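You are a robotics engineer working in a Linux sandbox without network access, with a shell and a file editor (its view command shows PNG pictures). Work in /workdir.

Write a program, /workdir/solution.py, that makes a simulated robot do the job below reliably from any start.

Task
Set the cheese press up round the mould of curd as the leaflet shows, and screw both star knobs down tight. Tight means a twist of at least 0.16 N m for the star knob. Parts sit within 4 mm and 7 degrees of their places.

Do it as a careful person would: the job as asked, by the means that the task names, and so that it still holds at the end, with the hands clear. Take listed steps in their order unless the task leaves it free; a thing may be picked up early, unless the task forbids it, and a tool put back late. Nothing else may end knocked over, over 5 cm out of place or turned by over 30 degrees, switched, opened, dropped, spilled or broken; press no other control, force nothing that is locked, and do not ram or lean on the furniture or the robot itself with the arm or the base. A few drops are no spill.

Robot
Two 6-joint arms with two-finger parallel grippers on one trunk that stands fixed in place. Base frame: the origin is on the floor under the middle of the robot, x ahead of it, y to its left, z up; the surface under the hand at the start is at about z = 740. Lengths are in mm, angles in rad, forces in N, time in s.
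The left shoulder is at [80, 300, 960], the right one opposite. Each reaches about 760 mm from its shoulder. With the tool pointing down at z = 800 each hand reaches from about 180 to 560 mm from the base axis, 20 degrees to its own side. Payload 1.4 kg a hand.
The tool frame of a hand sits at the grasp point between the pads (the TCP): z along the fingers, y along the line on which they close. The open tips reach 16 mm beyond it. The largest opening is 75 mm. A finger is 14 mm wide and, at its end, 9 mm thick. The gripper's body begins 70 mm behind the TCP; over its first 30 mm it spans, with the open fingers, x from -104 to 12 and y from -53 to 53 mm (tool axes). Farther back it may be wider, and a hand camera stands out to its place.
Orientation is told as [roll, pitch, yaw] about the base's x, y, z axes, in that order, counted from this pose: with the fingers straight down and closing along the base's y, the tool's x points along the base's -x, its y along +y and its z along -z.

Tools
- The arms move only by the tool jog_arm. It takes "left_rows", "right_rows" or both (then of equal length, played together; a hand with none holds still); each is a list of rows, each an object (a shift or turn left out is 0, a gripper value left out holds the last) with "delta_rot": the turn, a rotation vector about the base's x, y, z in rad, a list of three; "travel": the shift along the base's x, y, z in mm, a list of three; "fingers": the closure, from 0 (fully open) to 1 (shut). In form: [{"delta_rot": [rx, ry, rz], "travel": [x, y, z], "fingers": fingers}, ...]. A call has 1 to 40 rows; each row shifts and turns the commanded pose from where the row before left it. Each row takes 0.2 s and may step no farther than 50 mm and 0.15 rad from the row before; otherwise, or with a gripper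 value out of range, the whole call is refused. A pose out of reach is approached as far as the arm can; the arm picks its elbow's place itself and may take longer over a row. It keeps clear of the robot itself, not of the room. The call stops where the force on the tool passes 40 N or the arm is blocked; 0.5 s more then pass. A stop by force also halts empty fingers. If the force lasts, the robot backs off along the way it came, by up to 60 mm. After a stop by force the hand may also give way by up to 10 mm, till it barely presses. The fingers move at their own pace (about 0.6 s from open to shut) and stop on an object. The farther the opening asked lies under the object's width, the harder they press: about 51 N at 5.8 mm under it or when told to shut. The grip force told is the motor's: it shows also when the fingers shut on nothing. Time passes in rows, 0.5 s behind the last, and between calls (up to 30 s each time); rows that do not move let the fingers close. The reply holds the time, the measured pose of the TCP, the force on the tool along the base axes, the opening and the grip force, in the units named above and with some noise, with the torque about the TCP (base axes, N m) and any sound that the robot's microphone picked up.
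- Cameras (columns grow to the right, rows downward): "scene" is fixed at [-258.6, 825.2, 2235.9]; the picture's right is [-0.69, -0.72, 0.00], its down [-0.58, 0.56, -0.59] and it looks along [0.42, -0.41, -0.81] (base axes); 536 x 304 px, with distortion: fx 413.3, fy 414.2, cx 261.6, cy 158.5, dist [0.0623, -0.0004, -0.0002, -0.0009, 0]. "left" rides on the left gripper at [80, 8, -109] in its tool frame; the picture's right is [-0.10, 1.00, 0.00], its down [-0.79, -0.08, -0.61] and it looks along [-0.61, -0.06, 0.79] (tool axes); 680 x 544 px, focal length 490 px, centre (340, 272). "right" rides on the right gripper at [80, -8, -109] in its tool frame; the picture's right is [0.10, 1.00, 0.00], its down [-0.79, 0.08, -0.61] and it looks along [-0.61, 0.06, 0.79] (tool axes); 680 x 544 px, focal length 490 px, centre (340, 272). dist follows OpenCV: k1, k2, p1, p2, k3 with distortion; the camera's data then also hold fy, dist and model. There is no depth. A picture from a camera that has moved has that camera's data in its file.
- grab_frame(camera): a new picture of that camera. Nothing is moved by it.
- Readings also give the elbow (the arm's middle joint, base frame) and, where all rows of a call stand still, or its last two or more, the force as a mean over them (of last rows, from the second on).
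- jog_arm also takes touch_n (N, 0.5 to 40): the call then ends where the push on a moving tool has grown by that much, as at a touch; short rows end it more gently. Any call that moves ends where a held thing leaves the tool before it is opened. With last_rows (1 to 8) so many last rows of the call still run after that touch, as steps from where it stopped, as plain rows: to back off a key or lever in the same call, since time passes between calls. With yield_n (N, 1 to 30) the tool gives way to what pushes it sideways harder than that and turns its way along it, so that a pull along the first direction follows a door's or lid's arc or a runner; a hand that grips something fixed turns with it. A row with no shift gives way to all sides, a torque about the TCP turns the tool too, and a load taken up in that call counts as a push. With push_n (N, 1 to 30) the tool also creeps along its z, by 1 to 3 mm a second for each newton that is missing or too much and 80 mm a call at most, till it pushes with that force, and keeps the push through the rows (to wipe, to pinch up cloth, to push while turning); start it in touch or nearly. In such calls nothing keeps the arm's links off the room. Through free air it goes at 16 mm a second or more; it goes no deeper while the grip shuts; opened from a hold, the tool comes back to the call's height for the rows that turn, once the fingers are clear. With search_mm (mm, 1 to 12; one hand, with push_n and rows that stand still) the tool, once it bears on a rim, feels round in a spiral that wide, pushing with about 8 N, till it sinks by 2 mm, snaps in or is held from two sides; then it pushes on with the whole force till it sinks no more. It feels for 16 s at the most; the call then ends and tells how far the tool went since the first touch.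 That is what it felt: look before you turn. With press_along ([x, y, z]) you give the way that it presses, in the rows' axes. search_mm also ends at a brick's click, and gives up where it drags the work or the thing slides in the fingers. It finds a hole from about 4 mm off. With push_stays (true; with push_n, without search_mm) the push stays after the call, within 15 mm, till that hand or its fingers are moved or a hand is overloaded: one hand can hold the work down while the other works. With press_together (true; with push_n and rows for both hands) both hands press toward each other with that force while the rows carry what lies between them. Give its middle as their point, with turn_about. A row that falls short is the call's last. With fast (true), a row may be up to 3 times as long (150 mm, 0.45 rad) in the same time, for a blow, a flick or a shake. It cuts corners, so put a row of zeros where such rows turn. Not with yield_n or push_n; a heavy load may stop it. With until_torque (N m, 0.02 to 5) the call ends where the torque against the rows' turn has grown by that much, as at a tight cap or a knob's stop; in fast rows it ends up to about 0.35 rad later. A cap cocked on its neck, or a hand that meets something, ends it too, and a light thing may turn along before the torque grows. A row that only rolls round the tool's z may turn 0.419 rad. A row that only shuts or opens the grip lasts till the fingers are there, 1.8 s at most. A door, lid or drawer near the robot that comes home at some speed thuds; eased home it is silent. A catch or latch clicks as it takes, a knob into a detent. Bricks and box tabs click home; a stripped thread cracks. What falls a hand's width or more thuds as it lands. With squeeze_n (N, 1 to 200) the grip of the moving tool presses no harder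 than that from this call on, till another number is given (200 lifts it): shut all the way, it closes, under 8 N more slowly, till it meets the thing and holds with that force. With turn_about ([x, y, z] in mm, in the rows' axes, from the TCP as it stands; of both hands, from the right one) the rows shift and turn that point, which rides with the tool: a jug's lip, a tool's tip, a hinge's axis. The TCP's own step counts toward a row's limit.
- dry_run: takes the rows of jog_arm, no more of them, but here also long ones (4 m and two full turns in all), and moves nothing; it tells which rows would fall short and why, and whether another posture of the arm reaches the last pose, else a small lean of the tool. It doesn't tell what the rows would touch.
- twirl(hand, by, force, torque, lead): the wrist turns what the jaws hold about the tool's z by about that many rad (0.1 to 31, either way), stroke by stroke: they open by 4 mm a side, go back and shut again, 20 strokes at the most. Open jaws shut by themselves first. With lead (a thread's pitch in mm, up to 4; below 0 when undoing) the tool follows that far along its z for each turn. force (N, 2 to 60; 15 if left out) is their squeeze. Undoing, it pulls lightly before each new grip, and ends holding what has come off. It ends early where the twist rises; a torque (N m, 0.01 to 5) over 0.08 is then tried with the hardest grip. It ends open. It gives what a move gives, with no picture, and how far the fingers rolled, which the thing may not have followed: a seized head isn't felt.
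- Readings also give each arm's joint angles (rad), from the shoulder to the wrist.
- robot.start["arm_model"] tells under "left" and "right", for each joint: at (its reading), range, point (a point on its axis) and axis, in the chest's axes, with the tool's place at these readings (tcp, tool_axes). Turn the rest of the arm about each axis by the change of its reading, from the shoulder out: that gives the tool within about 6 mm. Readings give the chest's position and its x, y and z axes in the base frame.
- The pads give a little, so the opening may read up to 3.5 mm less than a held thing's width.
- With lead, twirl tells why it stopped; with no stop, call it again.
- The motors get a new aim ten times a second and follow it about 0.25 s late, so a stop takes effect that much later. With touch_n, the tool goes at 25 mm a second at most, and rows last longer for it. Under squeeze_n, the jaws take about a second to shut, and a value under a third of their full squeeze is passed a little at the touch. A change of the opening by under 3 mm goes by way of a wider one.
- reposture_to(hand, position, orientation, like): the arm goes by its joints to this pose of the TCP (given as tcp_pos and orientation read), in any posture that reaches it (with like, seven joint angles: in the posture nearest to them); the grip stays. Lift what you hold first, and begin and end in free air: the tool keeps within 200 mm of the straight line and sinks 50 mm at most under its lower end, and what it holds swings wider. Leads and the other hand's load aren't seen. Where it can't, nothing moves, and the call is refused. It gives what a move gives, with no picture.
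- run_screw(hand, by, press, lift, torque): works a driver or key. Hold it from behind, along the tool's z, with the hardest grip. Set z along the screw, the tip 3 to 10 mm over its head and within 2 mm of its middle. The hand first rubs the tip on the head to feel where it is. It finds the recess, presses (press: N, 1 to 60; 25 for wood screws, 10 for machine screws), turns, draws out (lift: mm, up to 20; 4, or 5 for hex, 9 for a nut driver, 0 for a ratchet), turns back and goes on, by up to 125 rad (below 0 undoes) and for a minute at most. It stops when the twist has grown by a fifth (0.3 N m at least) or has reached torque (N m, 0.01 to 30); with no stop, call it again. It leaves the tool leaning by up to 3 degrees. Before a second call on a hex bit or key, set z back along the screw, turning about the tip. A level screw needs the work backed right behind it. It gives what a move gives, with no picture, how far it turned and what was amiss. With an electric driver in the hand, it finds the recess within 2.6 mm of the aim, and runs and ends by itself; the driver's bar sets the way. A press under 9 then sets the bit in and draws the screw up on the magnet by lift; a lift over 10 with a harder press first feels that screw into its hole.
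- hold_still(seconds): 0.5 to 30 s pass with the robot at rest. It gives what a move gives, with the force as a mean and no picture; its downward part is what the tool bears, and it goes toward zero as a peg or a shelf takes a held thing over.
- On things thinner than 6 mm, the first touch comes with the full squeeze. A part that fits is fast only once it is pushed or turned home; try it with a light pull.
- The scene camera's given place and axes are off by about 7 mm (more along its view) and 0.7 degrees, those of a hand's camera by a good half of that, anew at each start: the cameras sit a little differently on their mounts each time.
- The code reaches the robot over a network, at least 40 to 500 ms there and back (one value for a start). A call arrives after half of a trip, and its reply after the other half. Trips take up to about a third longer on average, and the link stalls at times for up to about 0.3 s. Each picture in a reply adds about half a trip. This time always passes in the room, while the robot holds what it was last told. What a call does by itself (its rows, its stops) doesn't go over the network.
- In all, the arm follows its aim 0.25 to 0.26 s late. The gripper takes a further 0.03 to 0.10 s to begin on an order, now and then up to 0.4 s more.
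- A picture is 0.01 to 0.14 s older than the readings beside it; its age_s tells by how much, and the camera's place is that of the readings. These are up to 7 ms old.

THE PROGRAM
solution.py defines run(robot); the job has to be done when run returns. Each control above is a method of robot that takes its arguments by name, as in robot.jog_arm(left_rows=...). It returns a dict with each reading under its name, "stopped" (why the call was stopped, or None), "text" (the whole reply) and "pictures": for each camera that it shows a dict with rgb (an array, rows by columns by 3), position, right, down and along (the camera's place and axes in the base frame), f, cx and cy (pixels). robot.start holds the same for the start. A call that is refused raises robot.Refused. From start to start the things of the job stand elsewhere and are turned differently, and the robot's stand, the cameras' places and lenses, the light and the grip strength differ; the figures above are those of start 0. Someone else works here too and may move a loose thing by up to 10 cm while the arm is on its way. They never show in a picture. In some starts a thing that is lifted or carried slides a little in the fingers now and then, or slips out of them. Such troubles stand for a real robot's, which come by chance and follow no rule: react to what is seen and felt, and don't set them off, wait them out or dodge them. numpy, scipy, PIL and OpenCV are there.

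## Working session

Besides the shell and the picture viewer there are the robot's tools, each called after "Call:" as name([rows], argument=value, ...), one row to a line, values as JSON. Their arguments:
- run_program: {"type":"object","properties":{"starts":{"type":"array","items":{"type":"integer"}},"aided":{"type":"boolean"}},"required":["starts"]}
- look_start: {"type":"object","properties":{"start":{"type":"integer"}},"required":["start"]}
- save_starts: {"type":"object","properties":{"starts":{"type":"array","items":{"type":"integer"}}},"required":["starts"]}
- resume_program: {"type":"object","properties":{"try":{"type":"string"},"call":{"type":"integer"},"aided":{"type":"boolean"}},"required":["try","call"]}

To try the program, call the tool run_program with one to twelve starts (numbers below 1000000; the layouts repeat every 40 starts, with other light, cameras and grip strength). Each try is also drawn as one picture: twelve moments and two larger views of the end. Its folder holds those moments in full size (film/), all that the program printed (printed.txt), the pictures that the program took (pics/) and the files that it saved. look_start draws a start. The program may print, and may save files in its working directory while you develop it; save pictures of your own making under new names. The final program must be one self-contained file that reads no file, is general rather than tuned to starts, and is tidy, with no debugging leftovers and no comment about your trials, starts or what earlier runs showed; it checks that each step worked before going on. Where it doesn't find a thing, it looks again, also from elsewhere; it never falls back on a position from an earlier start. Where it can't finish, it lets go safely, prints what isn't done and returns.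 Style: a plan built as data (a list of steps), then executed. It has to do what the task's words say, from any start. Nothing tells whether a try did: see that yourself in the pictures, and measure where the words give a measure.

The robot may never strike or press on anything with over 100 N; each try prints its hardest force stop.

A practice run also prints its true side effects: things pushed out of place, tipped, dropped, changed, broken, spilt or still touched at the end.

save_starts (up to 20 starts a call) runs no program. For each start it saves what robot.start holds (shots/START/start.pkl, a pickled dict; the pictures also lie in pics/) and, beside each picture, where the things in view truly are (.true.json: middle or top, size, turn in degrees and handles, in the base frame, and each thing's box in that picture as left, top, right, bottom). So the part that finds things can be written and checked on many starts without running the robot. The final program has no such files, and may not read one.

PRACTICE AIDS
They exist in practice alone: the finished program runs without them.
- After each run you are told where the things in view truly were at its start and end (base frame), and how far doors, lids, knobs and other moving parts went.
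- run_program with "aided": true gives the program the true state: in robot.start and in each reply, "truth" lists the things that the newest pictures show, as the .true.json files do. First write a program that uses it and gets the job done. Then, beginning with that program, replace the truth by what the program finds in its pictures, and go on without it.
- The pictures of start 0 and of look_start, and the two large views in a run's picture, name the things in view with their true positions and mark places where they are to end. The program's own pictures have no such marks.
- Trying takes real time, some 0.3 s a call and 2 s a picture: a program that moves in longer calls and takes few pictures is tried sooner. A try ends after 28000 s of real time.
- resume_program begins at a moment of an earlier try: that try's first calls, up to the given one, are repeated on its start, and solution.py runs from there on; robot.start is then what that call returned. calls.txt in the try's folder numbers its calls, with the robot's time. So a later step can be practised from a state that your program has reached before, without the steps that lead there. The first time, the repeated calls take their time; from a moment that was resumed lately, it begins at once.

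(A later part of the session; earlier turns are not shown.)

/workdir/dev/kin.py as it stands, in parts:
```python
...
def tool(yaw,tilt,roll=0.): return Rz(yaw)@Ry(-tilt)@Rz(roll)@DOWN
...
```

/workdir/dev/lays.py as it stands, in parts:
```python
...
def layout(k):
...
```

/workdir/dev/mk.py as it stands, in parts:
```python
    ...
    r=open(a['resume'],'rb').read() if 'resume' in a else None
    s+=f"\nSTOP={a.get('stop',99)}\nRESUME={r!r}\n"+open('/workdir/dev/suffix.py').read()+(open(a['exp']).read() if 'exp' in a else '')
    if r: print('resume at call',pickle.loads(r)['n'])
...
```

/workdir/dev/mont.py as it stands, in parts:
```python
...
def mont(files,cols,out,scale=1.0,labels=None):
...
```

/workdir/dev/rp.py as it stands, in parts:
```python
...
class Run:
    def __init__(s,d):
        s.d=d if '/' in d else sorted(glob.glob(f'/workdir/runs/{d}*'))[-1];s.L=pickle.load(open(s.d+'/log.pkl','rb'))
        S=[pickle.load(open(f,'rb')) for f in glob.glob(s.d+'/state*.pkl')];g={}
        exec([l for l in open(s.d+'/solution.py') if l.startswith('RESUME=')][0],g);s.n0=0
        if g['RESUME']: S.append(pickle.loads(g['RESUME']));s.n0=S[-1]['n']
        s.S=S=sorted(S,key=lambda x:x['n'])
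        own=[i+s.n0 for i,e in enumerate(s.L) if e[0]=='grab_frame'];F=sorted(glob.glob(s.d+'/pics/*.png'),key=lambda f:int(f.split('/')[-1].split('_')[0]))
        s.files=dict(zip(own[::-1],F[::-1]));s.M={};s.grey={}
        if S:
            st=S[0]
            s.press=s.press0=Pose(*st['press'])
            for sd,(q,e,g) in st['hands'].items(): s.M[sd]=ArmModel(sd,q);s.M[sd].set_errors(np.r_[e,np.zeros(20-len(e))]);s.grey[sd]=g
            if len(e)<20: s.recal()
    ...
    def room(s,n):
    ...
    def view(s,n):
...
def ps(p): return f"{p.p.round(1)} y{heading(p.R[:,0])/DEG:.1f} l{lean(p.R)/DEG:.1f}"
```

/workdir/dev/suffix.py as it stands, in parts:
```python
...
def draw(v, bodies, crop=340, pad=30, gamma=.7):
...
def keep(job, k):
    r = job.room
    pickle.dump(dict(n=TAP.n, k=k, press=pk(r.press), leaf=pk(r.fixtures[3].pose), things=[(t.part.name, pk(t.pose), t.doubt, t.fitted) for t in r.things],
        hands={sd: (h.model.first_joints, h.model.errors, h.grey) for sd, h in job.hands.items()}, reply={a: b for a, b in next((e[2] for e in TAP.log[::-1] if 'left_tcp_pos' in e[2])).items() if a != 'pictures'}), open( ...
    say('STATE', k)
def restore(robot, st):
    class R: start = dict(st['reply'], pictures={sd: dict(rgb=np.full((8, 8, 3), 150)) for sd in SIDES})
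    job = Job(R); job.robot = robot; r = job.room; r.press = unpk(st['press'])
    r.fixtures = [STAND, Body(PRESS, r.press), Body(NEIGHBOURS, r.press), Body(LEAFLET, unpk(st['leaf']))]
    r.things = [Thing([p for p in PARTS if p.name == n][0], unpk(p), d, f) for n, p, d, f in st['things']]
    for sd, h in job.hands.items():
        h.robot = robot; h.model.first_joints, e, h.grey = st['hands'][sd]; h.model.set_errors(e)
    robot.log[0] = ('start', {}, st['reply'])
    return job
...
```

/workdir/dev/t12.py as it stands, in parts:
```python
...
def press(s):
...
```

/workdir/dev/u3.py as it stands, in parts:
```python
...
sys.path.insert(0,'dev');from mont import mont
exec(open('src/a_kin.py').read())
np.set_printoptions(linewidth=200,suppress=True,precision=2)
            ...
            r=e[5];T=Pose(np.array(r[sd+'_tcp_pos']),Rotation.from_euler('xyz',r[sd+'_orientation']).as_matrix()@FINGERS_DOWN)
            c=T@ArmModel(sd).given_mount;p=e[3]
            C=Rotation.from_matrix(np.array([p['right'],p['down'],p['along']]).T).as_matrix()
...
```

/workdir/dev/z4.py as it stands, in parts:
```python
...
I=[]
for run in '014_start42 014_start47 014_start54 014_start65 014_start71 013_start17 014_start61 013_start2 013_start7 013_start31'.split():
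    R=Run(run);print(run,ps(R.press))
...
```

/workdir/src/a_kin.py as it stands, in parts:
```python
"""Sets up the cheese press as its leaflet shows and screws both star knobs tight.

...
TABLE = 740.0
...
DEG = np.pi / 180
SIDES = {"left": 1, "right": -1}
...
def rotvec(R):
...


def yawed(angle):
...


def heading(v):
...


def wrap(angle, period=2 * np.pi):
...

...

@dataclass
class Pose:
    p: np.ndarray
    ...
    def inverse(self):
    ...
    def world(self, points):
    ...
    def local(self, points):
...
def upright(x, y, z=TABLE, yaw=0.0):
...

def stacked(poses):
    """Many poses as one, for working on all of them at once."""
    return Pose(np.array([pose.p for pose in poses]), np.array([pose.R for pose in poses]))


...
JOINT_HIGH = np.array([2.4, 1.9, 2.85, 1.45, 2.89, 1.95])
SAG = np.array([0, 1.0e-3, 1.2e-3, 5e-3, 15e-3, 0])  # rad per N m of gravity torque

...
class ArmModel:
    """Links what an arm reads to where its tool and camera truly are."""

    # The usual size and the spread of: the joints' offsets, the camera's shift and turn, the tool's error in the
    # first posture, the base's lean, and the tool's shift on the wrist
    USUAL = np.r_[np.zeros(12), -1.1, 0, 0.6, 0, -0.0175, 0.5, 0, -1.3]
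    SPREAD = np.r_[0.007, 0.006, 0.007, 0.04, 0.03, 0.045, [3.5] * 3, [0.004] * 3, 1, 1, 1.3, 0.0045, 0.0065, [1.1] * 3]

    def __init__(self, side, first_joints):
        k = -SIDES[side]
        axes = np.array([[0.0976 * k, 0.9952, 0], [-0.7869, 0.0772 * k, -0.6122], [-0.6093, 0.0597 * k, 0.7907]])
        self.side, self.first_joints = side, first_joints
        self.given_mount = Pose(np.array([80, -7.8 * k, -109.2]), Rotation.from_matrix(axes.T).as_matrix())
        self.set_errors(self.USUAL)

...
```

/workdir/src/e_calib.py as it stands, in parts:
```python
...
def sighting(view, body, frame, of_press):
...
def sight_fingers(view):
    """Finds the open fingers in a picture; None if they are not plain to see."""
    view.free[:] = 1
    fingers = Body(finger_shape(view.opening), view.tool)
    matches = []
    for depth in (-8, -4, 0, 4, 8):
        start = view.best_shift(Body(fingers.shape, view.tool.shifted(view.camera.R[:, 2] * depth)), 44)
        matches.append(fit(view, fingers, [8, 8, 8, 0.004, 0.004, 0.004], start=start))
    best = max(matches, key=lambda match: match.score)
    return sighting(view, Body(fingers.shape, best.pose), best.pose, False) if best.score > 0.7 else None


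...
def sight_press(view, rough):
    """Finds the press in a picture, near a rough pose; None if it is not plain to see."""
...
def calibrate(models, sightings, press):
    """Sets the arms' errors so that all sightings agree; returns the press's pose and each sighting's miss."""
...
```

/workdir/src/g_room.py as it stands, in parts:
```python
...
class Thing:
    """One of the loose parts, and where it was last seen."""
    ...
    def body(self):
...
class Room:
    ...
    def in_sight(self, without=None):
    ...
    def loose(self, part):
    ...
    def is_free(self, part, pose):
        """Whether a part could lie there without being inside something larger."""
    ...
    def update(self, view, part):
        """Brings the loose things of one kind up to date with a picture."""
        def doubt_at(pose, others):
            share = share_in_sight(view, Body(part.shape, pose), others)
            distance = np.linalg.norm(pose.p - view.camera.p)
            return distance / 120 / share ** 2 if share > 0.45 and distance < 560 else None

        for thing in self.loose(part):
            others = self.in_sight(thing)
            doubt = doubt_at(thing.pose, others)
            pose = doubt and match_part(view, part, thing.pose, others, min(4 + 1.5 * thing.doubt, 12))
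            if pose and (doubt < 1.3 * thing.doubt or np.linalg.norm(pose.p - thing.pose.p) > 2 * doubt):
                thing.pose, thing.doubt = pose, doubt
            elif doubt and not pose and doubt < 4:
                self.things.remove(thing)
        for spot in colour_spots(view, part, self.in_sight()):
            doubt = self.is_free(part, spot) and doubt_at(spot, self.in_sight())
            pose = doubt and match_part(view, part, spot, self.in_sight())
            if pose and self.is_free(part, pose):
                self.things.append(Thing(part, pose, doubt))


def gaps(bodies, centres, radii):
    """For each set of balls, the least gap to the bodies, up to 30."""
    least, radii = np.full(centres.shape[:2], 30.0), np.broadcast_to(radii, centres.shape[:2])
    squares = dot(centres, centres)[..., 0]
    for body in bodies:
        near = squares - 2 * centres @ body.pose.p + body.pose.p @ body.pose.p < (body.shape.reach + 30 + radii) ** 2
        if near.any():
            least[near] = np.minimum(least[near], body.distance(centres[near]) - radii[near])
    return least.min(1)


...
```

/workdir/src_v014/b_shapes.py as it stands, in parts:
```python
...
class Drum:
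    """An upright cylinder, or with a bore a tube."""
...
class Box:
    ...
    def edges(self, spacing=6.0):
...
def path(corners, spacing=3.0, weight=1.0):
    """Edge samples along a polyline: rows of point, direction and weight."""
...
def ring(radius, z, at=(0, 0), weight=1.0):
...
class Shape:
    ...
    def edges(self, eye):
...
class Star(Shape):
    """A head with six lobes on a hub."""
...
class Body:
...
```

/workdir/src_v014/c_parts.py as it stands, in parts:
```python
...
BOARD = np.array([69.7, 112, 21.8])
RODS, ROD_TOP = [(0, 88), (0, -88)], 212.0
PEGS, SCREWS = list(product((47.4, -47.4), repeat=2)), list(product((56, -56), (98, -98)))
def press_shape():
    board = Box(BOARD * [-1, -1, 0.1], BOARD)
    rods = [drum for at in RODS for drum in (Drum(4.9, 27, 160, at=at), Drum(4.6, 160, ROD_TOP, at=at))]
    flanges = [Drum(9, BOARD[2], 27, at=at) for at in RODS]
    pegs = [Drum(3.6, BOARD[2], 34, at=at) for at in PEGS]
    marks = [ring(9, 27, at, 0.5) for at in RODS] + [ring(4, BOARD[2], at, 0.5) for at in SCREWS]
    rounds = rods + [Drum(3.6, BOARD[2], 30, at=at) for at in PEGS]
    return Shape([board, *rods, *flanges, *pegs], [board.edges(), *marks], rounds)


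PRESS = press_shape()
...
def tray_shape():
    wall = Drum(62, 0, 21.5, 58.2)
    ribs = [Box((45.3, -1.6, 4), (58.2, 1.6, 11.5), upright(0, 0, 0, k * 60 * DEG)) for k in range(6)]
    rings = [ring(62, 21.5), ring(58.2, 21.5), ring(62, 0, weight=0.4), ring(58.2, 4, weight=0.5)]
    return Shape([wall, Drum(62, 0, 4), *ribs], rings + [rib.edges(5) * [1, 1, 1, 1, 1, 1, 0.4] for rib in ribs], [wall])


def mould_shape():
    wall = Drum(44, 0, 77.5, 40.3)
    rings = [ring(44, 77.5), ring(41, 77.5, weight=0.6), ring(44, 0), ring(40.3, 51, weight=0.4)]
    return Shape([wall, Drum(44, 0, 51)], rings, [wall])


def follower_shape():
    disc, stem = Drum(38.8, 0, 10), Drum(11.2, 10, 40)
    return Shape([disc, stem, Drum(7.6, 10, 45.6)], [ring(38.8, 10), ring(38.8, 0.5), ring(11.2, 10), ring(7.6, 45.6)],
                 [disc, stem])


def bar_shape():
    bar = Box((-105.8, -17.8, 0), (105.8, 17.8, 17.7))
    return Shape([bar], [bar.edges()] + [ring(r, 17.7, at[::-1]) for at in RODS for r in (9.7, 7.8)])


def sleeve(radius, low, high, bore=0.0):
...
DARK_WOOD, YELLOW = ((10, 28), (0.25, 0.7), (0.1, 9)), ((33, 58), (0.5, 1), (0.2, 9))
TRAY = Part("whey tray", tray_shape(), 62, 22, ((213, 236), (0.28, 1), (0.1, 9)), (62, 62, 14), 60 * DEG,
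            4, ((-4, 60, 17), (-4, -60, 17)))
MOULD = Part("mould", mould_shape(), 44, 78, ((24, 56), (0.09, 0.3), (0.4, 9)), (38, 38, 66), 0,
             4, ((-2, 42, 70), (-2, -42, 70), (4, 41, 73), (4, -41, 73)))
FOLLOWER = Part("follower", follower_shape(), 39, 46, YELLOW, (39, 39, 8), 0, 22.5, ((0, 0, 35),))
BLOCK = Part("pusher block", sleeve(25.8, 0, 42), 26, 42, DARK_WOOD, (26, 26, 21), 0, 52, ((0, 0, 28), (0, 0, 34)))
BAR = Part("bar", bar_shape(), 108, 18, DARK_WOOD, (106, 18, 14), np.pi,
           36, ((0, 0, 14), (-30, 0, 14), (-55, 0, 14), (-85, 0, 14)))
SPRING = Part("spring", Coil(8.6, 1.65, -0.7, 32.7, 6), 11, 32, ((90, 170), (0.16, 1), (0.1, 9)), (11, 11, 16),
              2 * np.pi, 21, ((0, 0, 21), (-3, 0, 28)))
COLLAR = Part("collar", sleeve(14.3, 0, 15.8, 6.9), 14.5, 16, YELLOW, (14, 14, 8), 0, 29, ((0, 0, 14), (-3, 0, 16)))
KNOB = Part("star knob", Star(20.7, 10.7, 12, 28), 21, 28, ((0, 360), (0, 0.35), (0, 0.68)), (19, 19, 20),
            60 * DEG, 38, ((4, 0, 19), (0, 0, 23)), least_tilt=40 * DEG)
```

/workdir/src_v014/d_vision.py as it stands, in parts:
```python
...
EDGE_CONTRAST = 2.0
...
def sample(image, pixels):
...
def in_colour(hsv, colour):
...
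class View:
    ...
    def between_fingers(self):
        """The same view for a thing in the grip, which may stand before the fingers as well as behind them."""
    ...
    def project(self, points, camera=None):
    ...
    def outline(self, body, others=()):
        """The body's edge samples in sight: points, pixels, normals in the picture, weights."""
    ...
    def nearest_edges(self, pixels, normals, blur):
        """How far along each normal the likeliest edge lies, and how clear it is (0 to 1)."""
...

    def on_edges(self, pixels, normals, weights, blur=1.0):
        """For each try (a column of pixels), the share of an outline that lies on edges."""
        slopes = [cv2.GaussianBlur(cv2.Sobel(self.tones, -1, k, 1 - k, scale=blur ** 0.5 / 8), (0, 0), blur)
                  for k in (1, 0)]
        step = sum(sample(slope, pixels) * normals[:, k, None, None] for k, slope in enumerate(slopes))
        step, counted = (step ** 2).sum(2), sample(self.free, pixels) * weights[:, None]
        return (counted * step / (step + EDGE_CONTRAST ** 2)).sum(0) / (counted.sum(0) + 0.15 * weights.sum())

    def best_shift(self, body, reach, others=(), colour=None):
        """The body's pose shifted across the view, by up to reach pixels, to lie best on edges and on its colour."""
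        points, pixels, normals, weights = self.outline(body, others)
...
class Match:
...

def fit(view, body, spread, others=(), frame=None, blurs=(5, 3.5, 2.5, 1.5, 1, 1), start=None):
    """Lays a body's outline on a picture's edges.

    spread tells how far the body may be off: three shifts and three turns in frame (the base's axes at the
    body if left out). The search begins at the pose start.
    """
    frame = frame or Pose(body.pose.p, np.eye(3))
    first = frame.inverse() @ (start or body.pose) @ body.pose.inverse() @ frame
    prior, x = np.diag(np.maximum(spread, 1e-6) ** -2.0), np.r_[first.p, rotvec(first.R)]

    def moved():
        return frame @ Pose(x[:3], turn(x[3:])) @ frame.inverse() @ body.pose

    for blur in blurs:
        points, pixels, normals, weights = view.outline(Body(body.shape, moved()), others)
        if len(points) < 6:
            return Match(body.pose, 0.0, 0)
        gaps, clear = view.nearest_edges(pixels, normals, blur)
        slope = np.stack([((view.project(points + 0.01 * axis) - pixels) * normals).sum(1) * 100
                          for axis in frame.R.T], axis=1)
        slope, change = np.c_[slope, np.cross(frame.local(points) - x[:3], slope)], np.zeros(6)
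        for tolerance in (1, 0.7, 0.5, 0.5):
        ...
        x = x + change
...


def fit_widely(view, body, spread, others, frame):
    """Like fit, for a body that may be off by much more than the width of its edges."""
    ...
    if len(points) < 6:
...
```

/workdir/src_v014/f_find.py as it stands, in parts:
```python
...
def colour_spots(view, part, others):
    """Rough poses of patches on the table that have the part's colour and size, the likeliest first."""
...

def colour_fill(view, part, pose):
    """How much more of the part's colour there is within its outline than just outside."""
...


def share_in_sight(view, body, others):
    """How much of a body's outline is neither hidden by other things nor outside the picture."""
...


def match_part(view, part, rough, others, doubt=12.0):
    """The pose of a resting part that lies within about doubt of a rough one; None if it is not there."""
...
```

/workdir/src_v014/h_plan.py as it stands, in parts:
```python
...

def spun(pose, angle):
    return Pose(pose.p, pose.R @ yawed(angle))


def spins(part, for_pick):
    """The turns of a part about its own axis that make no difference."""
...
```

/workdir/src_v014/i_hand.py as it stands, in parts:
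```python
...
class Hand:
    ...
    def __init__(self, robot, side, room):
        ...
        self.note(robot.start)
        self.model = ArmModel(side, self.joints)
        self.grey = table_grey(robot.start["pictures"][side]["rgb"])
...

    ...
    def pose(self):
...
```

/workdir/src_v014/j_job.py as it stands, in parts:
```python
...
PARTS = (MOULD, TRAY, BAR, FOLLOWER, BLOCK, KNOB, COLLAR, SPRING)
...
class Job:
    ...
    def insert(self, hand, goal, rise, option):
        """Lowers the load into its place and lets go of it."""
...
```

View /workdir/dev/m1.png

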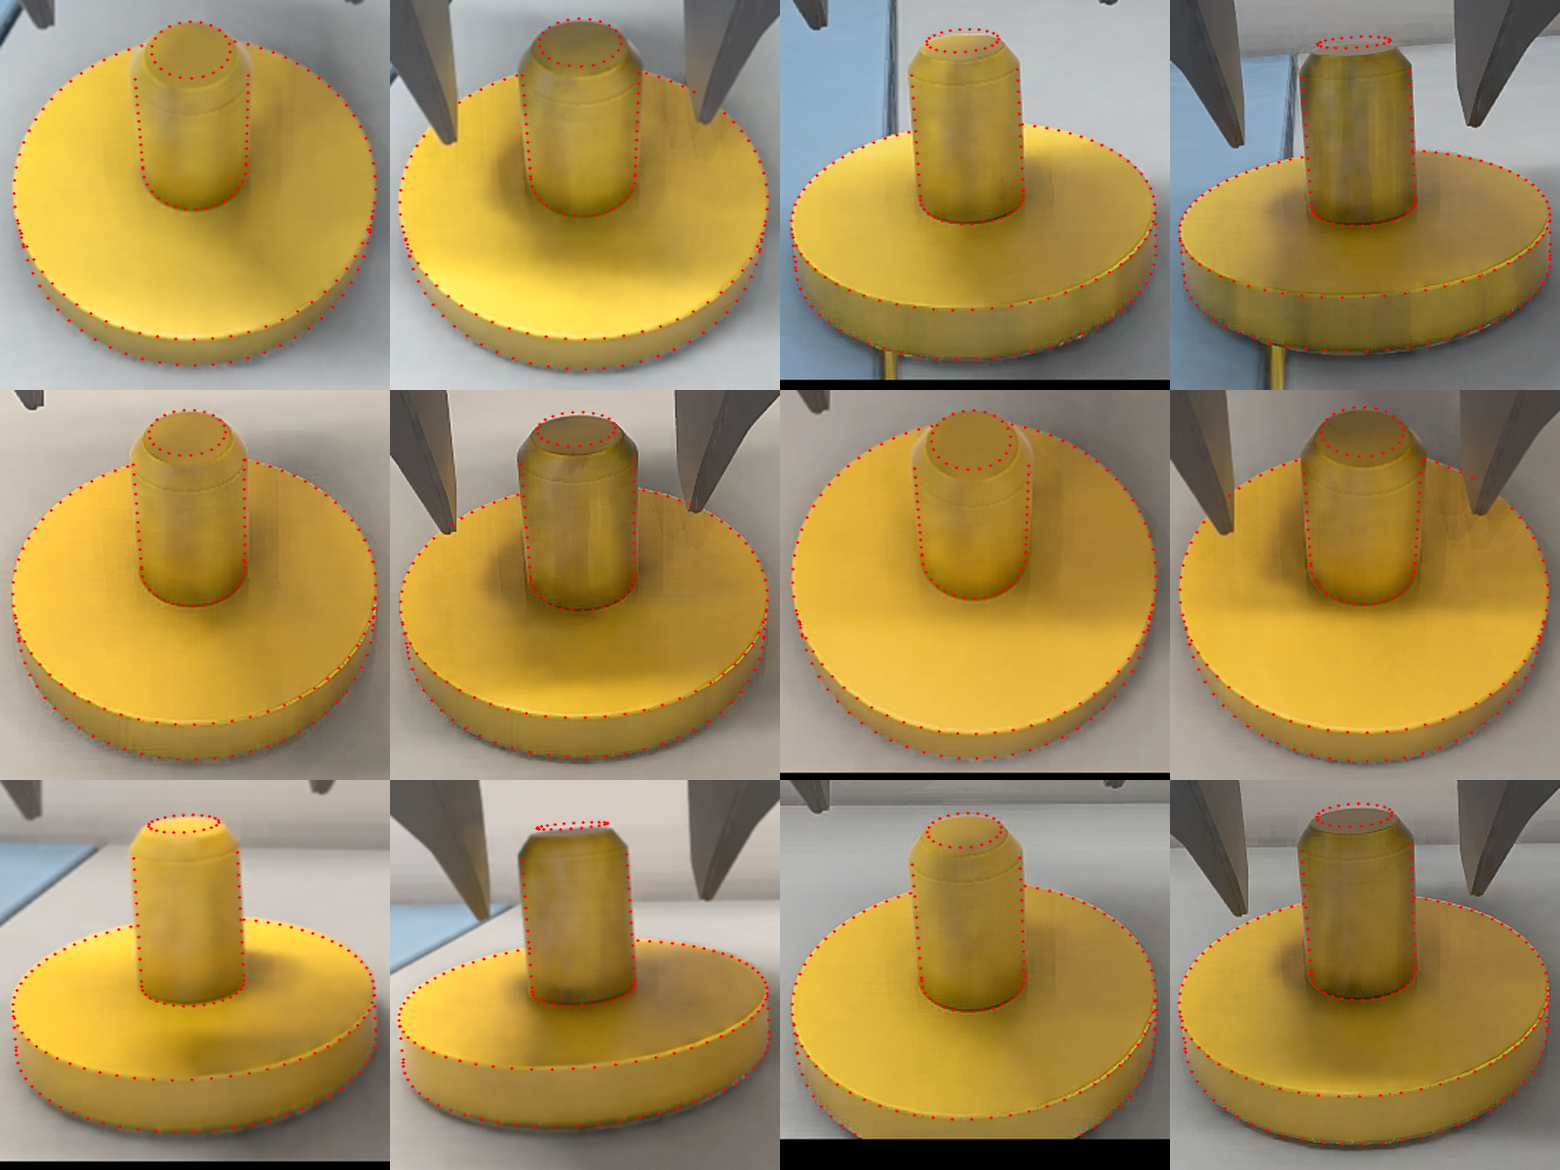

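```bash
cd /workdir; export OMP_NUM_THREADS=1; cat > dev/z5.py <<'E'
from rp import *
R=Run(sys.argv[1]);s=R;S=[];I=[];N=[]
for sd in SIDES:
    ns=[n for n in sorted(s.files) if s.L[n][1]['camera']==sd and n<24]
    for n in ns:
        v=s.view(n);m=fit(v,Body(PRESS,s.press),[10,10,10,.07,.07,.07]);x=sight_press(v,s.press);print(n,sd,v.joints,round(m.score,2),m.samples,bool(x),m.pose.p-s.press.p,rotvec(m.pose.R)/DEG)
        if x: S.append(x)
        I.append(draw(v,[Body(PRESS,s.press)],z=.55));N.append(str(n))
    S+=[x for x in (sight_fingers(s.view(n)) for n in ns[:3]) if x][:2]
p,ms=calibrate(list(s.M.values()),S,s.press);print(ps(p),ms)
for m in s.M.values(): print((m.errors-m.USUAL)/m.SPREAD)
mont(I,4,'dev/m1.png',1,N)
E
python dev/z5.py 014_start61; head -24 runs/014_start61/lines.txt | cut -c1-150
```

```text
5 left [0.65 0.13 1.58 1.05 1.58 0.04] 0.89 510 True [ 1.65  0.07 -1.22] [ 0.02 -0.51  0.67]
7 left [1.01 0.41 1.27 1.05 1.89 0.7 ] 0.89 455 True [ 0.72  0.41 -0.21] [0.4  0.   0.63]
9 left [ 0.35  0.3   1.33  1.12  1.19 -0.66] 0.82 528 True [ 1.14 -1.53 -0.61] [-0.28 -0.56  0.61]
11 left [0.77 0.48 1.17 1.04 1.6  0.51] 0.87 462 True [ 0.23 -0.56 -0.69] [ 0.16 -0.22  0.43]
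13 left [0.88 0.39 1.14 1.23 1.76 0.09] 0.88 517 True [ 0.07 -0.09  0.3 ] [ 0.2  -0.31  0.55]
16 right [ 0.28  0.21  1.49  1.09  1.46 -0.31] 0.87 445 True [ 0.31  0.51 -1.01] [-0.1   0.15  0.2 ]
18 right [0.55 0.32 1.36 1.21 1.72 0.51] 0.87 430 True [ 1.64 -0.98 -0.77] [-0.35  0.02  0.12]
20 right [ 0.11  0.33  1.24  1.36  1.3  -0.73] 0.85 478 True [ 0.72  0.51 -0.56] [ 0.1  -0.02  0.02]
22 right [0.24 0.07 1.67 1.05 1.38 0.02] 0.85 504 True [ 0.69  1.48 -1.27] [-0.03 -0.12  0.24]
[559.9 -99.8 740. ] y0.3 l0.0 [1.19 0.67 1.12 0.92 0.67 0.03 0.02 0.64 1.45 0.72 1.74 0.07 0.05]
[-1.84 -0.54 -0.03  0.26  1.02 -0.39  1.15  0.77 -1.33 -0.02  0.08  0.32  0.34  1.29  0.96 -1.64  0.22  0.43 -0.32 -0.39]
[-0.02 -0.26 -0.04 -1.48  0.99 -0.08 -0.38  0.27  1.27  1.28  0.72  0.   -0.34 -1.29  0.41  0.34 -0.28  0.44 -0.06 -0.96]
[1]   mv l 1 [398. 302. 999.] err [-0.3  0.5 -2.5] [0.1 0.3 0.1] F [0.5, -0.3, -0.4] w 75.1  
[2]   mv r 1 [ 258. -590. 1000.] err [-0.1 -0.3 -2.1] [ 0.1  0.3 -0. ] F [4.0, -3.6, 1.5] w 74.8  
[3]   mv r 1 [ 330. -390. 1010.] err [0.7 1.1 1.3] [-0.  -0.1  0.1] F [0.3, -0.5, -0.3] w 74.8  
[4]   mv l 1 [ 341.   88. 1003.] err [ 0.7 -0.1  2.9] [-0.5 -0.3  0. ] F [1.4, -1.6, 1.9] w 75.1  
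[6]   mv l 1 [ 322.  -61. 1000.] err [-1.8 -1.1  0.2] [-0.1  0.1 -0.6] F [-1.9, 2.8, -1.6] w 75.1  
[8]   mv l 1 [ 431.  124. 1025.] err [ 0.9  1.3 -0.2] [ 0.4 -0.4  0.7] F [-1.2, 0.2, -0.7] w 75.1  
[10]   mv l 1 [ 383.  -31. 1003.] err [ 1.  -1.   0.6] [-0.7 -0.1 -0.3] F [-2.2, 2.6, -1.4] w 75.1  
[12]   mv l 1 [ 348.   -0. 1042.] err [ 0.8 -0.4 -2. ] [0.1 0.1 0.5] F [0.9, -0.3, 0.5] w 75.1  
[14]   mv l 1 [ 330.  390. 1010.] err [-1.6  1.2  0.9] [ 0.5 -0.2 -0.2] F [-0.9, -1.7, -1.0] w 75.1  
[15]   mv r 1 [ 415. -196. 1003.] err [-1.9 -0.3  1.9] [ 0.3 -0.2 -0.3] F [-2.5, -0.1, 0.0] w 74.8  
[17]   mv r 1 [ 391.  -95. 1007.] err [ 1.3 -1.1 -0.7] [-0.1  0.1  0.3] F [-1.1, -0.8, -1.6] w 74.8  
[19]   mv r 1 [ 435. -239. 1029.] err [-0.5  0.9 -0.4] [-0.2 -0.1 -0.1] F [0.5, 0.0, 0.2] w 74.8  
[21]   mv r 1 [ 382. -183. 1008.] err [ 1.4 -0.1  0.3] [-0.   0.1  0.1] F [2.0, -0.9, 0.7] w 74.8  
[23]   mv r 1 [ 386. -192. 1007.] err [-0.5 -0.  -0.4] [ 0.2  0.1 -0.2] F [1.6, -0.9, 0.6] w 74.8  
[24]  scan 17s +bar(425,-82)~4 +bloc(601,109)~4 +knob(429,-246)~5
[24]  scan 7s +moul(711,77)~12
[24]  scan 10s knob(429,-249)~4
[24]  scan 12s bloc(601,108)~4 +knob(590,-321)~4 +spri(530,-347)~15
[24]  scan 9s knob(590,-320)~5 +tray(457,153)~7
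[25]   mv r 1 [ 444. -292.  959.] err [-0.9  0.5  0.8] [-0.1 -0.2  0.2] F [-0.4, -0.4, -0.6] w 74.8  
[26]  scan 17s knob(587,-321)~3 spri(528,-347)~3 +coll(442,-377)~6 +spri(560,-438)~3
[27]   mv r 1 [ 556. -421.  927.] err [-0.8  0.6 -0.1] [ 0.   0.4 -0. ] F [-2.6, 0.6, -0.3] w 74.8  
[28]  scan 5s 
[29]   mv r 1 [ 410. -421.  946.] err [ 4.  -0.8 -1.6] [-0.1 -0.5 -0.1] F [0.6, 0.0, -0.6] w 74.8  
```

View /workdir/dev/m1.png

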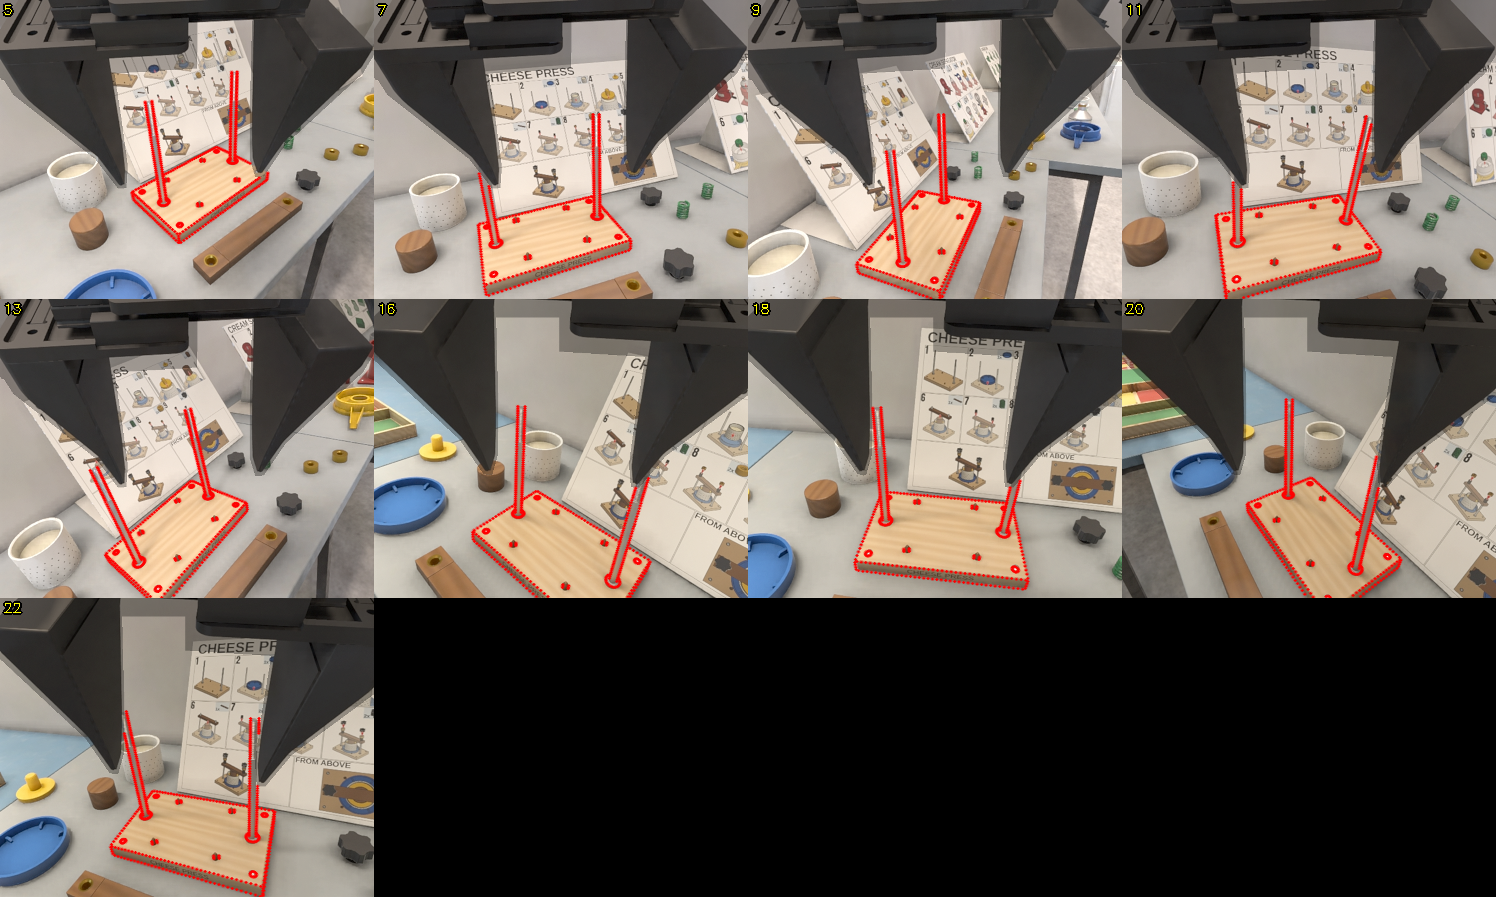

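```bash
cd /workdir; export OMP_NUM_THREADS=1; python - <<'E'
s=open('src/a_kin.py').read()
s=s.replace("def __init__(self, side, first_joints):","def __init__(self, side):").replace("self.side, self.first_joints = side, first_joints","self.side = side").replace("self.first_joints","HOME_JOINTS").replace("    # first posture,","    # home posture,")
s=s.replace("SAG = np.array(","HOME_JOINTS = np.array([0, 0.473, 1.623, 1.049, np.pi / 2, 0])\nSAG = np.array(")
open('src/a_kin.py','w').write(s)
s=open('src/i_hand.py').read()
s=s.replace("ArmModel(side, self.joints)","ArmModel(side)")
open('src/i_hand.py','w').write(s)
s=open('dev/suffix.py').read()
s=s.replace("(h.model.first_joints, h.model.errors","(0, h.model.errors").replace("h.model.first_joints, e, h.grey =","_, e, h.grey =")
open('dev/suffix.py','w').write(s)
s=open('dev/rp.py').read()
s=s.replace("ArmModel(sd,q)","ArmModel(sd)")
open('dev/rp.py','w').write(s)
E
grep -l "ArmModel(s" dev/*.py | tr '\n' ' '; sed -i -E 's/ArmModel\((s|sd|side), ?np.array\(\[[^]]*\]\)\)/ArmModel(\1)/' dev/u14.py dev/y6.py dev/fin.py; rm runs/*/recal.pkl
cat > dev/z6.py <<'E'
from rp import *
import re
RUNS='014_start42 014_start47 014_start54 014_start65 014_start71 013_start17 014_start61 013_start2 013_start7 013_start31'.split()
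def follower(r,t,rs,hs,rt,ht,lo):
    disc,stem=Drum(r,0,t),Drum(rs,t,hs)
    return Shape([disc,stem,Drum(rt,t,ht)],[ring(r,t),ring(r,lo),ring(rs,t),ring(rt,ht)],[disc,stem])
def tray(r,ri,h,hf,lo,r0,hr,wr):
    wall=Drum(r,0,h,ri);ribs=[Box((r0,-wr,hf),(ri,wr,hr),upright(0,0,0,k*60*DEG)) for k in range(6)]
    return Shape([wall,Drum(r,0,hf),*ribs],[ring(r,h),ring(ri,h),ring(r,lo,weight=.4),ring(ri,hf,weight=.5)]+[b.edges(5)*[1,1,1,1,1,1,.4] for b in ribs],[wall])
def mould(r,h,ri,rc,hc,lo):
    wall=Drum(r,0,h,rc);return Shape([wall,Drum(r,0,hc)],[ring(r,h),ring(ri,h,weight=.6),ring(r,lo),ring(rc,hc,weight=.4)],[wall])
def bar(w,l,h,r1,r2):
    b=Box((-l,-w,0),(l,w,h));return Shape([b],[b.edges()]+[ring(r,h,at[::-1]) for at in RODS for r in (r1,r2)])
M={'follower':(FOLLOWER,follower,[38.8,11,11.8,40,7.8,45.6,.5]),'whey tray':(TRAY,tray,[62,58.2,21.5,4,0,45.3,11.5,1.6]),'mould':(MOULD,mould,[44,77.5,41,40.3,51,0]),
 'pusher block':(BLOCK,lambda r,h:sleeve(r,0,h),[25.8,42]),'collar':(COLLAR,lambda r,h,b:sleeve(r,0,h,b),[14.3,15.8,6.9]),'star knob':(KNOB,Star,[20.7,10.7,12,28]),'bar':(BAR,bar,[17.8,105.8,17.7,9.7,7.8])}
for name in sys.argv[1:]:
    part,make,x=M[name];x=np.array(x,float);V=[]
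    for run in RUNS:
        R=Run(run)
        for l in [l for l in open(R.d+'/lines.txt') if 'match '+name in l and 'None' not in l][:2]:
            n=int(l[1:].split(']')[0]);room=R.room(n);v=R.view(n).between_fingers();th=min(room.loose(part),key=lambda t:np.linalg.norm(t.pose.p-v.tool.p),default=None)
            if not th: continue
            b=Body(make(*x),th.pose);m=fit_widely(v,b,np.array([3,3,3,.003,.003,.15 if part in(KNOB,TRAY) else .01]),[],Pose(b.pose.p,np.eye(3)))
            if m.score>.55 and len(V)<14: V.append([v,m.pose,th.pose])
    def score(x,keep=False):
        t=0;sh=make(*x);D=[]
        for e in V:
            v=e[0];m=fit(v,Body(sh,e[1]),[6,6,6,.004,.004,.05],blurs=(2.5,1.5,1));_,px,nr,w=v.outline(Body(sh,m.pose));g,c=v.nearest_edges(px,nr,1.2);t+=(w*c*np.exp(-.5*(g/1.)**2)).sum()/w.sum()
            if keep: e[1]=m.pose
            D.append([m.pose.p[2]-TABLE,(m.pose.p-e[2].p)@v.camera.R[:,2]])
        return (t/len(V),np.mean(D,0),np.std(D,0)) if keep else t/len(V)
    print(name,len(V),x,score(x,True));best=score(x)
    for step in (.6,.3,.15):
        for j in range(1,len(x)):
            for sg in (1,-1):
                while True:
                    y=x.copy();y[j]+=sg*step;s=score(y)
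                    if s<=best+1e-4: break
                    x,best=y,s
        score(x,True);best=score(x)
    print('   ->',x,score(x,True),flush=True)
E
python -c "
import sys;sys.path.insert(0,'dev')
from rp import *
for r in '014_start42 014_start47 014_start54 014_start65 014_start71 013_start17 014_start61 013_start2 013_start7 013_start31'.split(): print(r,ps(Run(r).press))"
(python dev/z6.py follower mould 'star knob' bar >/tmp/a & python dev/z6.py 'whey tray' 'pusher block' collar > /tmp/b; wait; cat /tmp/a /tmp/b)
```

```text
dev/fin.py dev/rp.py dev/u10.py dev/u14.py dev/u3.py dev/u8.py dev/u9.py dev/v3.py dev/v4.py dev/w5.py dev/y5.py 014_start42 [450.9  95.4 740. ] y-0.2 l0.0
014_start47 [ 503.1 -104.1  740. ] y0.0 l0.0
014_start54 [455.4 -54.6 740. ] y0.5 l0.0
014_start65 [453.8  45.9 740. ] y0.4 l0.0
014_start71 [552.8  -5.2 740. ] y0.1 l0.0
013_start17 [452.8  44.7 740. ] y-0.2 l0.0
014_start61 [ 554.9 -104.7  740. ] y-0.3 l0.0
013_start2 [450.9  94.6 740. ] y-0.5 l0.0
013_start7 [ 502.6 -105.7  740. ] y-0.4 l0.0
013_start31 [553.2  -6.  740. ] y-0.2 l0.0
follower 14 [38.8 11.  11.8 40.   7.8 45.6  0.5] (np.float64(0.6738681893249296), array([ 1.15, -0.06]), array([0.54, 1.22]))
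   -> [38.8  10.4  11.65 40.9   7.2  45.6   1.1 ] (np.float64(0.738805563079638), array([ 1.85, -0.78]), array([0.55, 1.11]))
mould 14 [44.  77.5 41.  40.3 51.   0. ] (np.float64(0.7234960090086417), array([ 1.22, -0.05]), array([0.72, 1.48]))
   -> [44.   77.5  41.45 40.3  51.    1.8 ] (np.float64(0.7717050898230872), array([ 1.19, -0.04]), array([0.71, 1.48]))
star knob 8 [20.7 10.7 12.  28. ] (np.float64(0.6702399423332024), array([1.14, 0.89]), array([1.18, 1.49]))
   -> [20.7  10.25 11.7  26.8 ] (np.float64(0.7667601423559518), array([ 2.66, -2.84]), array([1.18, 1.7 ]))
bar 10 [ 17.8 105.8  17.7   9.7   7.8] (np.float64(0.7799777017113557), array([1.52, 0.33]), array([0.23, 1.04]))
   -> [ 17.8  106.4   17.7    9.7    7.95] (np.float64(0.7991615077906229), array([1.29, 1.27]), array([0.3 , 1.32]))
whey tray 14 [62.  58.2 21.5  4.   0.  45.3 11.5  1.6] (np.float64(0.6743225539784747), array([1.12, 1.04]), array([0.44, 2.05]))
   -> [62.   57.9  20.6   4.    0.9  45.3  11.65  2.05] (np.float64(0.7962145012344719), array([2.08, 0.72]), array([0.39, 2.87]))
pusher block 10 [25.8 42. ] (np.float64(0.755415997491657), array([-0.45,  0.81]), array([0.45, 0.92]))
   -> [25.8 41.1] (np.float64(0.8226855683462595), array([ 0.68, -0.44]), array([0.35, 0.96]))
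collar 8 [14.3 15.8  6.9] (np.float64(0.8823374083916907), array([ 1.47, -0.94]), array([1.12, 0.86]))
   -> [14.3 15.8  6.9] (np.float64(0.881496095887217), array([ 1.45, -0.89]), array([1.12, 0.86]))
```

```bash
cd /workdir; export OMP_NUM_THREADS=1; python - <<'E'
import re
s=open('src/c_parts.py').read()
s=s.replace("""    marks = [ring(9, 27, at, 0.5) for at in RODS] + [ring(4, BOARD[2], at, 0.5) for at in SCREWS]
""","""    marks = [ring(r, z, at, 0.5) for r, z in ((9, 27), (3.3, ROD_TOP)) for at in RODS]
    marks += [ring(4, BOARD[2], at, 0.5) for at in SCREWS]
""")
s=s.replace("""    wall = Drum(62, 0, 21.5, 58.2)
    ribs = [Box((45.3, -1.6, 4), (58.2, 1.6, 11.5), upright(0, 0, 0, k * 60 * DEG)) for k in range(6)]
    rings = [ring(62, 21.5), ring(58.2, 21.5), ring(62, 0, weight=0.4), ring(58.2, 4, weight=0.5)]
    return Shape([wall, Drum(62, 0, 4), *ribs],""","""    wall = Drum(62, 0, 21.6, 58)
    ribs = [Box((45.3, -2, 5), (58, 2, 12.6), upright(0, 0, 0, k * 60 * DEG)) for k in range(6)]
    rings = [ring(62, 21.6), ring(58, 21.6), ring(62, 1.8, weight=0.4), ring(58, 5, weight=0.5)]
    return Shape([wall, Drum(62, 0, 5), *ribs],""")
s=s.replace("ring(41, 77.5, weight=0.6), ring(44, 0),","ring(41.4, 77.5, weight=0.6), ring(44, 1.8),")
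s=s.replace("""    disc, stem = Drum(38.8, 0, 10), Drum(11.2, 10, 40)
    return Shape([disc, stem, Drum(7.6, 10, 45.6)], [ring(38.8, 10), ring(38.8, 0.5), ring(11.2, 10), ring(7.6, 45.6)],
                 [disc, stem])""","""    disc, stem = Drum(38.8, 0, 10.8), Drum(11.7, 10.8, 41.3)
    rings = [ring(38.8, 10.8), ring(38.8, 1.5), ring(11.7, 10.8), ring(7.2, 46)]
    return Shape([disc, stem, Drum(7.2, 10.8, 46)], rings, [disc, stem])""")
s=s.replace("Box((-105.8, -17.8, 0), (105.8, 17.8, 17.7))","Box((-106, -17.8, 0), (106, 17.8, 17.7))").replace("sleeve(25.8, 0, 42)","sleeve(25.7, 0.5, 41.5)").replace("sleeve(14.3, 0, 15.8, 6.9)","sleeve(14.4, 0, 15.8, 6.9)").replace("Star(20.7, 10.7, 12, 28)","Star(21, 10.4, 12.3, 27.6)")
open('src/c_parts.py','w').write(s)

s=open('src/d_vision.py').read()
a=s.index("    def on_edges(");b=s.index("@dataclass\nclass Match")
s=s[:a]+'''    def on_edges(self, pixels, normals, weights, blur=1.0):
        """For each try (a column of pixels), the share of an outline that lies on edges."""
        slopes = [cv2.GaussianBlur(cv2.Sobel(self.tones, -1, k, 1 - k, scale=blur ** 0.5 / 8), (0, 0), blur)
                  for k in (1, 0)]
        step = sum(sample(slope, pixels) * normals[:, k, None, None] for k, slope in enumerate(slopes))
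        step, counted = (step ** 2).sum(2), sample(self.free, pixels) * weights[:, None]
        return (counted * step / (step + EDGE_CONTRAST ** 2)).sum(0) / (counted.sum(0) + 0.15 * weights.sum())


'''+s[b:]
a=s.index("def fit_widely")
s=s[:a]+'''def fit_widely(view, body, spread, others=(), frame=None, colour=None, count=4):
    """Like fit, for a body that may be off by much more than the width of its edges; returns several matches."""
    frame, outline = frame or Pose(body.pose.p, np.eye(3)), view.outline(body, others)
    if len(outline[0]) < 6:
        return [Match(body.pose, 0.0, 0)]
    points, _, normals, weights = (column[::len(column) // 90 + 1] for column in outline)
    moves = np.random.default_rng(0).normal(size=(1000 * count, 6))
    likely, moves = -0.004 * (moves ** 2).sum(1), moves * spread
    turns = Rotation.from_rotvec(moves[:, 3:]).as_matrix()
    pixels = view.project(frame.world((turns @ frame.local(points).T).transpose(2, 0, 1) + moves[:, :3]))
    likely += view.on_edges(pixels, normals, weights, np.clip(pixels.std(1).mean() / 7, 1, 2.5))
    if colour:
        likely += 0.4 * sample(in_colour(view.hsv, colour).astype(np.float32), 0.9 * pixels + 0.1 * pixels.mean(0)).mean(0)
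    matches = []
    for _ in range(count):
        k = likely.argmax()
        start = frame @ Pose(moves[k, :3], turns[k]) @ frame.inverse() @ body.pose
        matches.append(fit(view, body, spread, others, frame, start))
        likely[np.abs(pixels - pixels[:, [k]]).mean((0, 2)) < 2.5] = -np.inf
    return matches + [fit(view, body, spread, others, frame)]
'''
s=s.replace("def fit(view, body, spread, others=(), frame=None, blurs=(5, 3.5, 2.5, 1.5, 1, 1), start=None):","def fit(view, body, spread, others=(), frame=None, start=None):")
s=s.replace("    for blur in blurs:\n","    for blur in (5, 3.5, 2.5, 1.5, 1, 1)[bool(start):]:\n")
open('src/d_vision.py','w').write(s)

s=open('src/e_calib.py').read()
a=s.index("    matches = []\n");b=s.index("    return sighting(view, Body(fingers")
s=s[:a]+'''    best = max(fit_widely(view, fingers, [6, 6, 6, 0.004, 0.004, 0.004], count=8), key=lambda match: match.score)
'''+s[b:]
open('src/e_calib.py','w').write(s)

s=open('src/f_find.py').read()
a=s.index("def colour_fill");b=s.index("def share_in_sight")
s=s[:a]+'''def colour_fill(view, part, pose, others):
    """How much more of the part's colour there is within its outline than just outside."""
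    def filled(pixels):
        hull = cv2.convexHull(pixels.round().astype(np.int32))
        return cv2.fillConvexPoly(np.zeros(view.free.shape, np.uint8), hull, 1)

    whole = filled(view.project(pose.world(part.shape.edges(pose.local(view.camera.p))[:, :3])))
    pixels = view.outline(Body(part.shape, pose), others)[1]
    if len(pixels) < 6:
        return 0.0
    zones = filled(pixels), cv2.dilate(whole, np.ones((15, 15))) - cv2.dilate(whole, np.ones((5, 5)))
    inside, outside = (in_colour(view.hsv[zone * view.free > 0], part.colour) for zone in zones)
    return inside.sum() / (len(inside) + 1) - outside.sum() / (len(outside) + 1)


'''+s[b:]
a=s.index("def match_part")
s=s[:a]+'''def all_ways_round(part, pose):
    """A pose, and those of the same part turned about its axis."""
    count = {SPRING: 8, TRAY: 4, KNOB: 4}.get(part, 1)
    return [spun(pose, part.period * k / count) for k in range(count)]


def resting_spread(part, doubt):
    return [doubt, doubt, min(1 + doubt / 3, 2.5), 0.003, 0.003, {BAR: 0.006 * doubt, SPRING: 0.1}.get(part, 0.1 * part.period)]


def match_part(view, part, guesses, spread, others, frame=None):
    """The best match for a part within spread of the guessed poses; None if the picture does not show it there."""
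    colour, count = part is not MOULD and part.colour, max(5 // len(guesses), 2)
    matches = [match for guess in guesses
               for match in fit_widely(view, Body(part.shape, guess), spread, others, frame, colour, count)]
    fills = [(colour_fill(view, part, match.pose, others) if colour else 0.45, match)
             for match in sorted(matches, key=lambda match: -match.merit)[:8]]
    fill, best = max(fills, key=lambda entry: entry[1].merit + 0.4 * entry[0])
    return best if best.score > 0.42 and best.score + fill > 1 and best.samples > 15 else None
'''
open('src/f_find.py','w').write(s)

s=open('src/h_plan.py').read()
sp='''def spun(pose, angle):
    return Pose(pose.p, pose.R @ yawed(angle))


'''
assert sp in s
open('src/h_plan.py','w').write(s.replace(sp,''))
s=open('src/a_kin.py').read()
s=s.replace("def stacked(poses):",sp.replace('angle):\n','angle):\n    """Turned about its own axis."""\n')+"def stacked(poses):")
open('src/a_kin.py','w').write(s)

s=open('src/g_room.py').read()
a=s.index("        for thing in self.loose(part):\n            others");b=s.index("def gaps(")
s=s[:a]+'''        def pose_near(rough, doubt, others):
            match = match_part(view, part, all_ways_round(part, rough), resting_spread(part, doubt), others)
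            return match and match.pose

        for thing in self.loose(part):
            others = self.in_sight(thing)
            doubt = doubt_at(thing.pose, others)
            pose = doubt and pose_near(thing.pose, min(3 + thing.doubt / 2, 7), others)
            if pose and (doubt < 1.3 * thing.doubt or np.linalg.norm(pose.p - thing.pose.p) > 2 * doubt):
                thing.pose, thing.doubt = pose, doubt
            elif doubt and not pose and doubt < 4:
                self.things.remove(thing)
        for spot in colour_spots(view, part, self.in_sight()):
            doubt = self.is_free(part, spot) and doubt_at(spot, self.in_sight())
            pose = doubt and pose_near(spot, 7, self.in_sight())
            if pose and self.is_free(part, pose):
                self.things.append(Thing(part, pose, doubt))


'''+s[b:]
open('src/g_room.py','w').write(s)
E
cat > dev/z7.py <<'E'
"""replay the survey of runs and compare with the truth"""
from rp import *
exec(open('/workdir/dev/lays.py').read())
for run in sys.argv[1:]:
    R=Run(run);lay=layout(int(run.split('start')[1])%40);room=R.room(R.S[0]['n']);room.things=[];t0=time.time();off=R.press.p-lay.press.p
    ns=[n for n in sorted(R.files) if n<=R.S[0]['n']];fs=[bool(sight_fingers(R.view(n))) for n in ns[:2]+ns[5:7]]
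    for n in [n for n in ns if n<24][::2]+[n for n in ns if n>=24]:
        v=R.view(n)
        for part in PARTS: room.update(v,part)
    out=[]
    for t in room.things:
        u=min((u for u in lay.things if u.part is t.part),key=lambda u:np.linalg.norm(u.pose.p-t.pose.p),default=None)
        d=(R.press.inverse()@t.pose).p-(lay.press.inverse()@u.pose).p if u else np.ones(3)*99
        out.append(f"{t.part.name.split()[-1][:4]} {np.hypot(*d[:2]):.1f}/{d[2]:.0f}"+(f" y{wrap(heading(t.pose.R[:,0])-heading(u.pose.R[:,0]),t.part.period)/DEG:.0f}" if t.part.period and u else ''))
    print(run,fs,f'{time.time()-t0:.0f}s',len(room.things),'; '.join(out),flush=True)
E
(python dev/z7.py 014_start42 014_start47 014_start61 013_start2 013_start7 >/tmp/a 2>&1 & python dev/z7.py 014_start54 014_start65 014_start71 013_start17 013_start31 >/tmp/b 2>&1; wait; cat /tmp/a /tmp/b)
```

```text
Still running in the background as job /tmp/bash_jobs.1000/b175e702ce62 (pid 5079).
```

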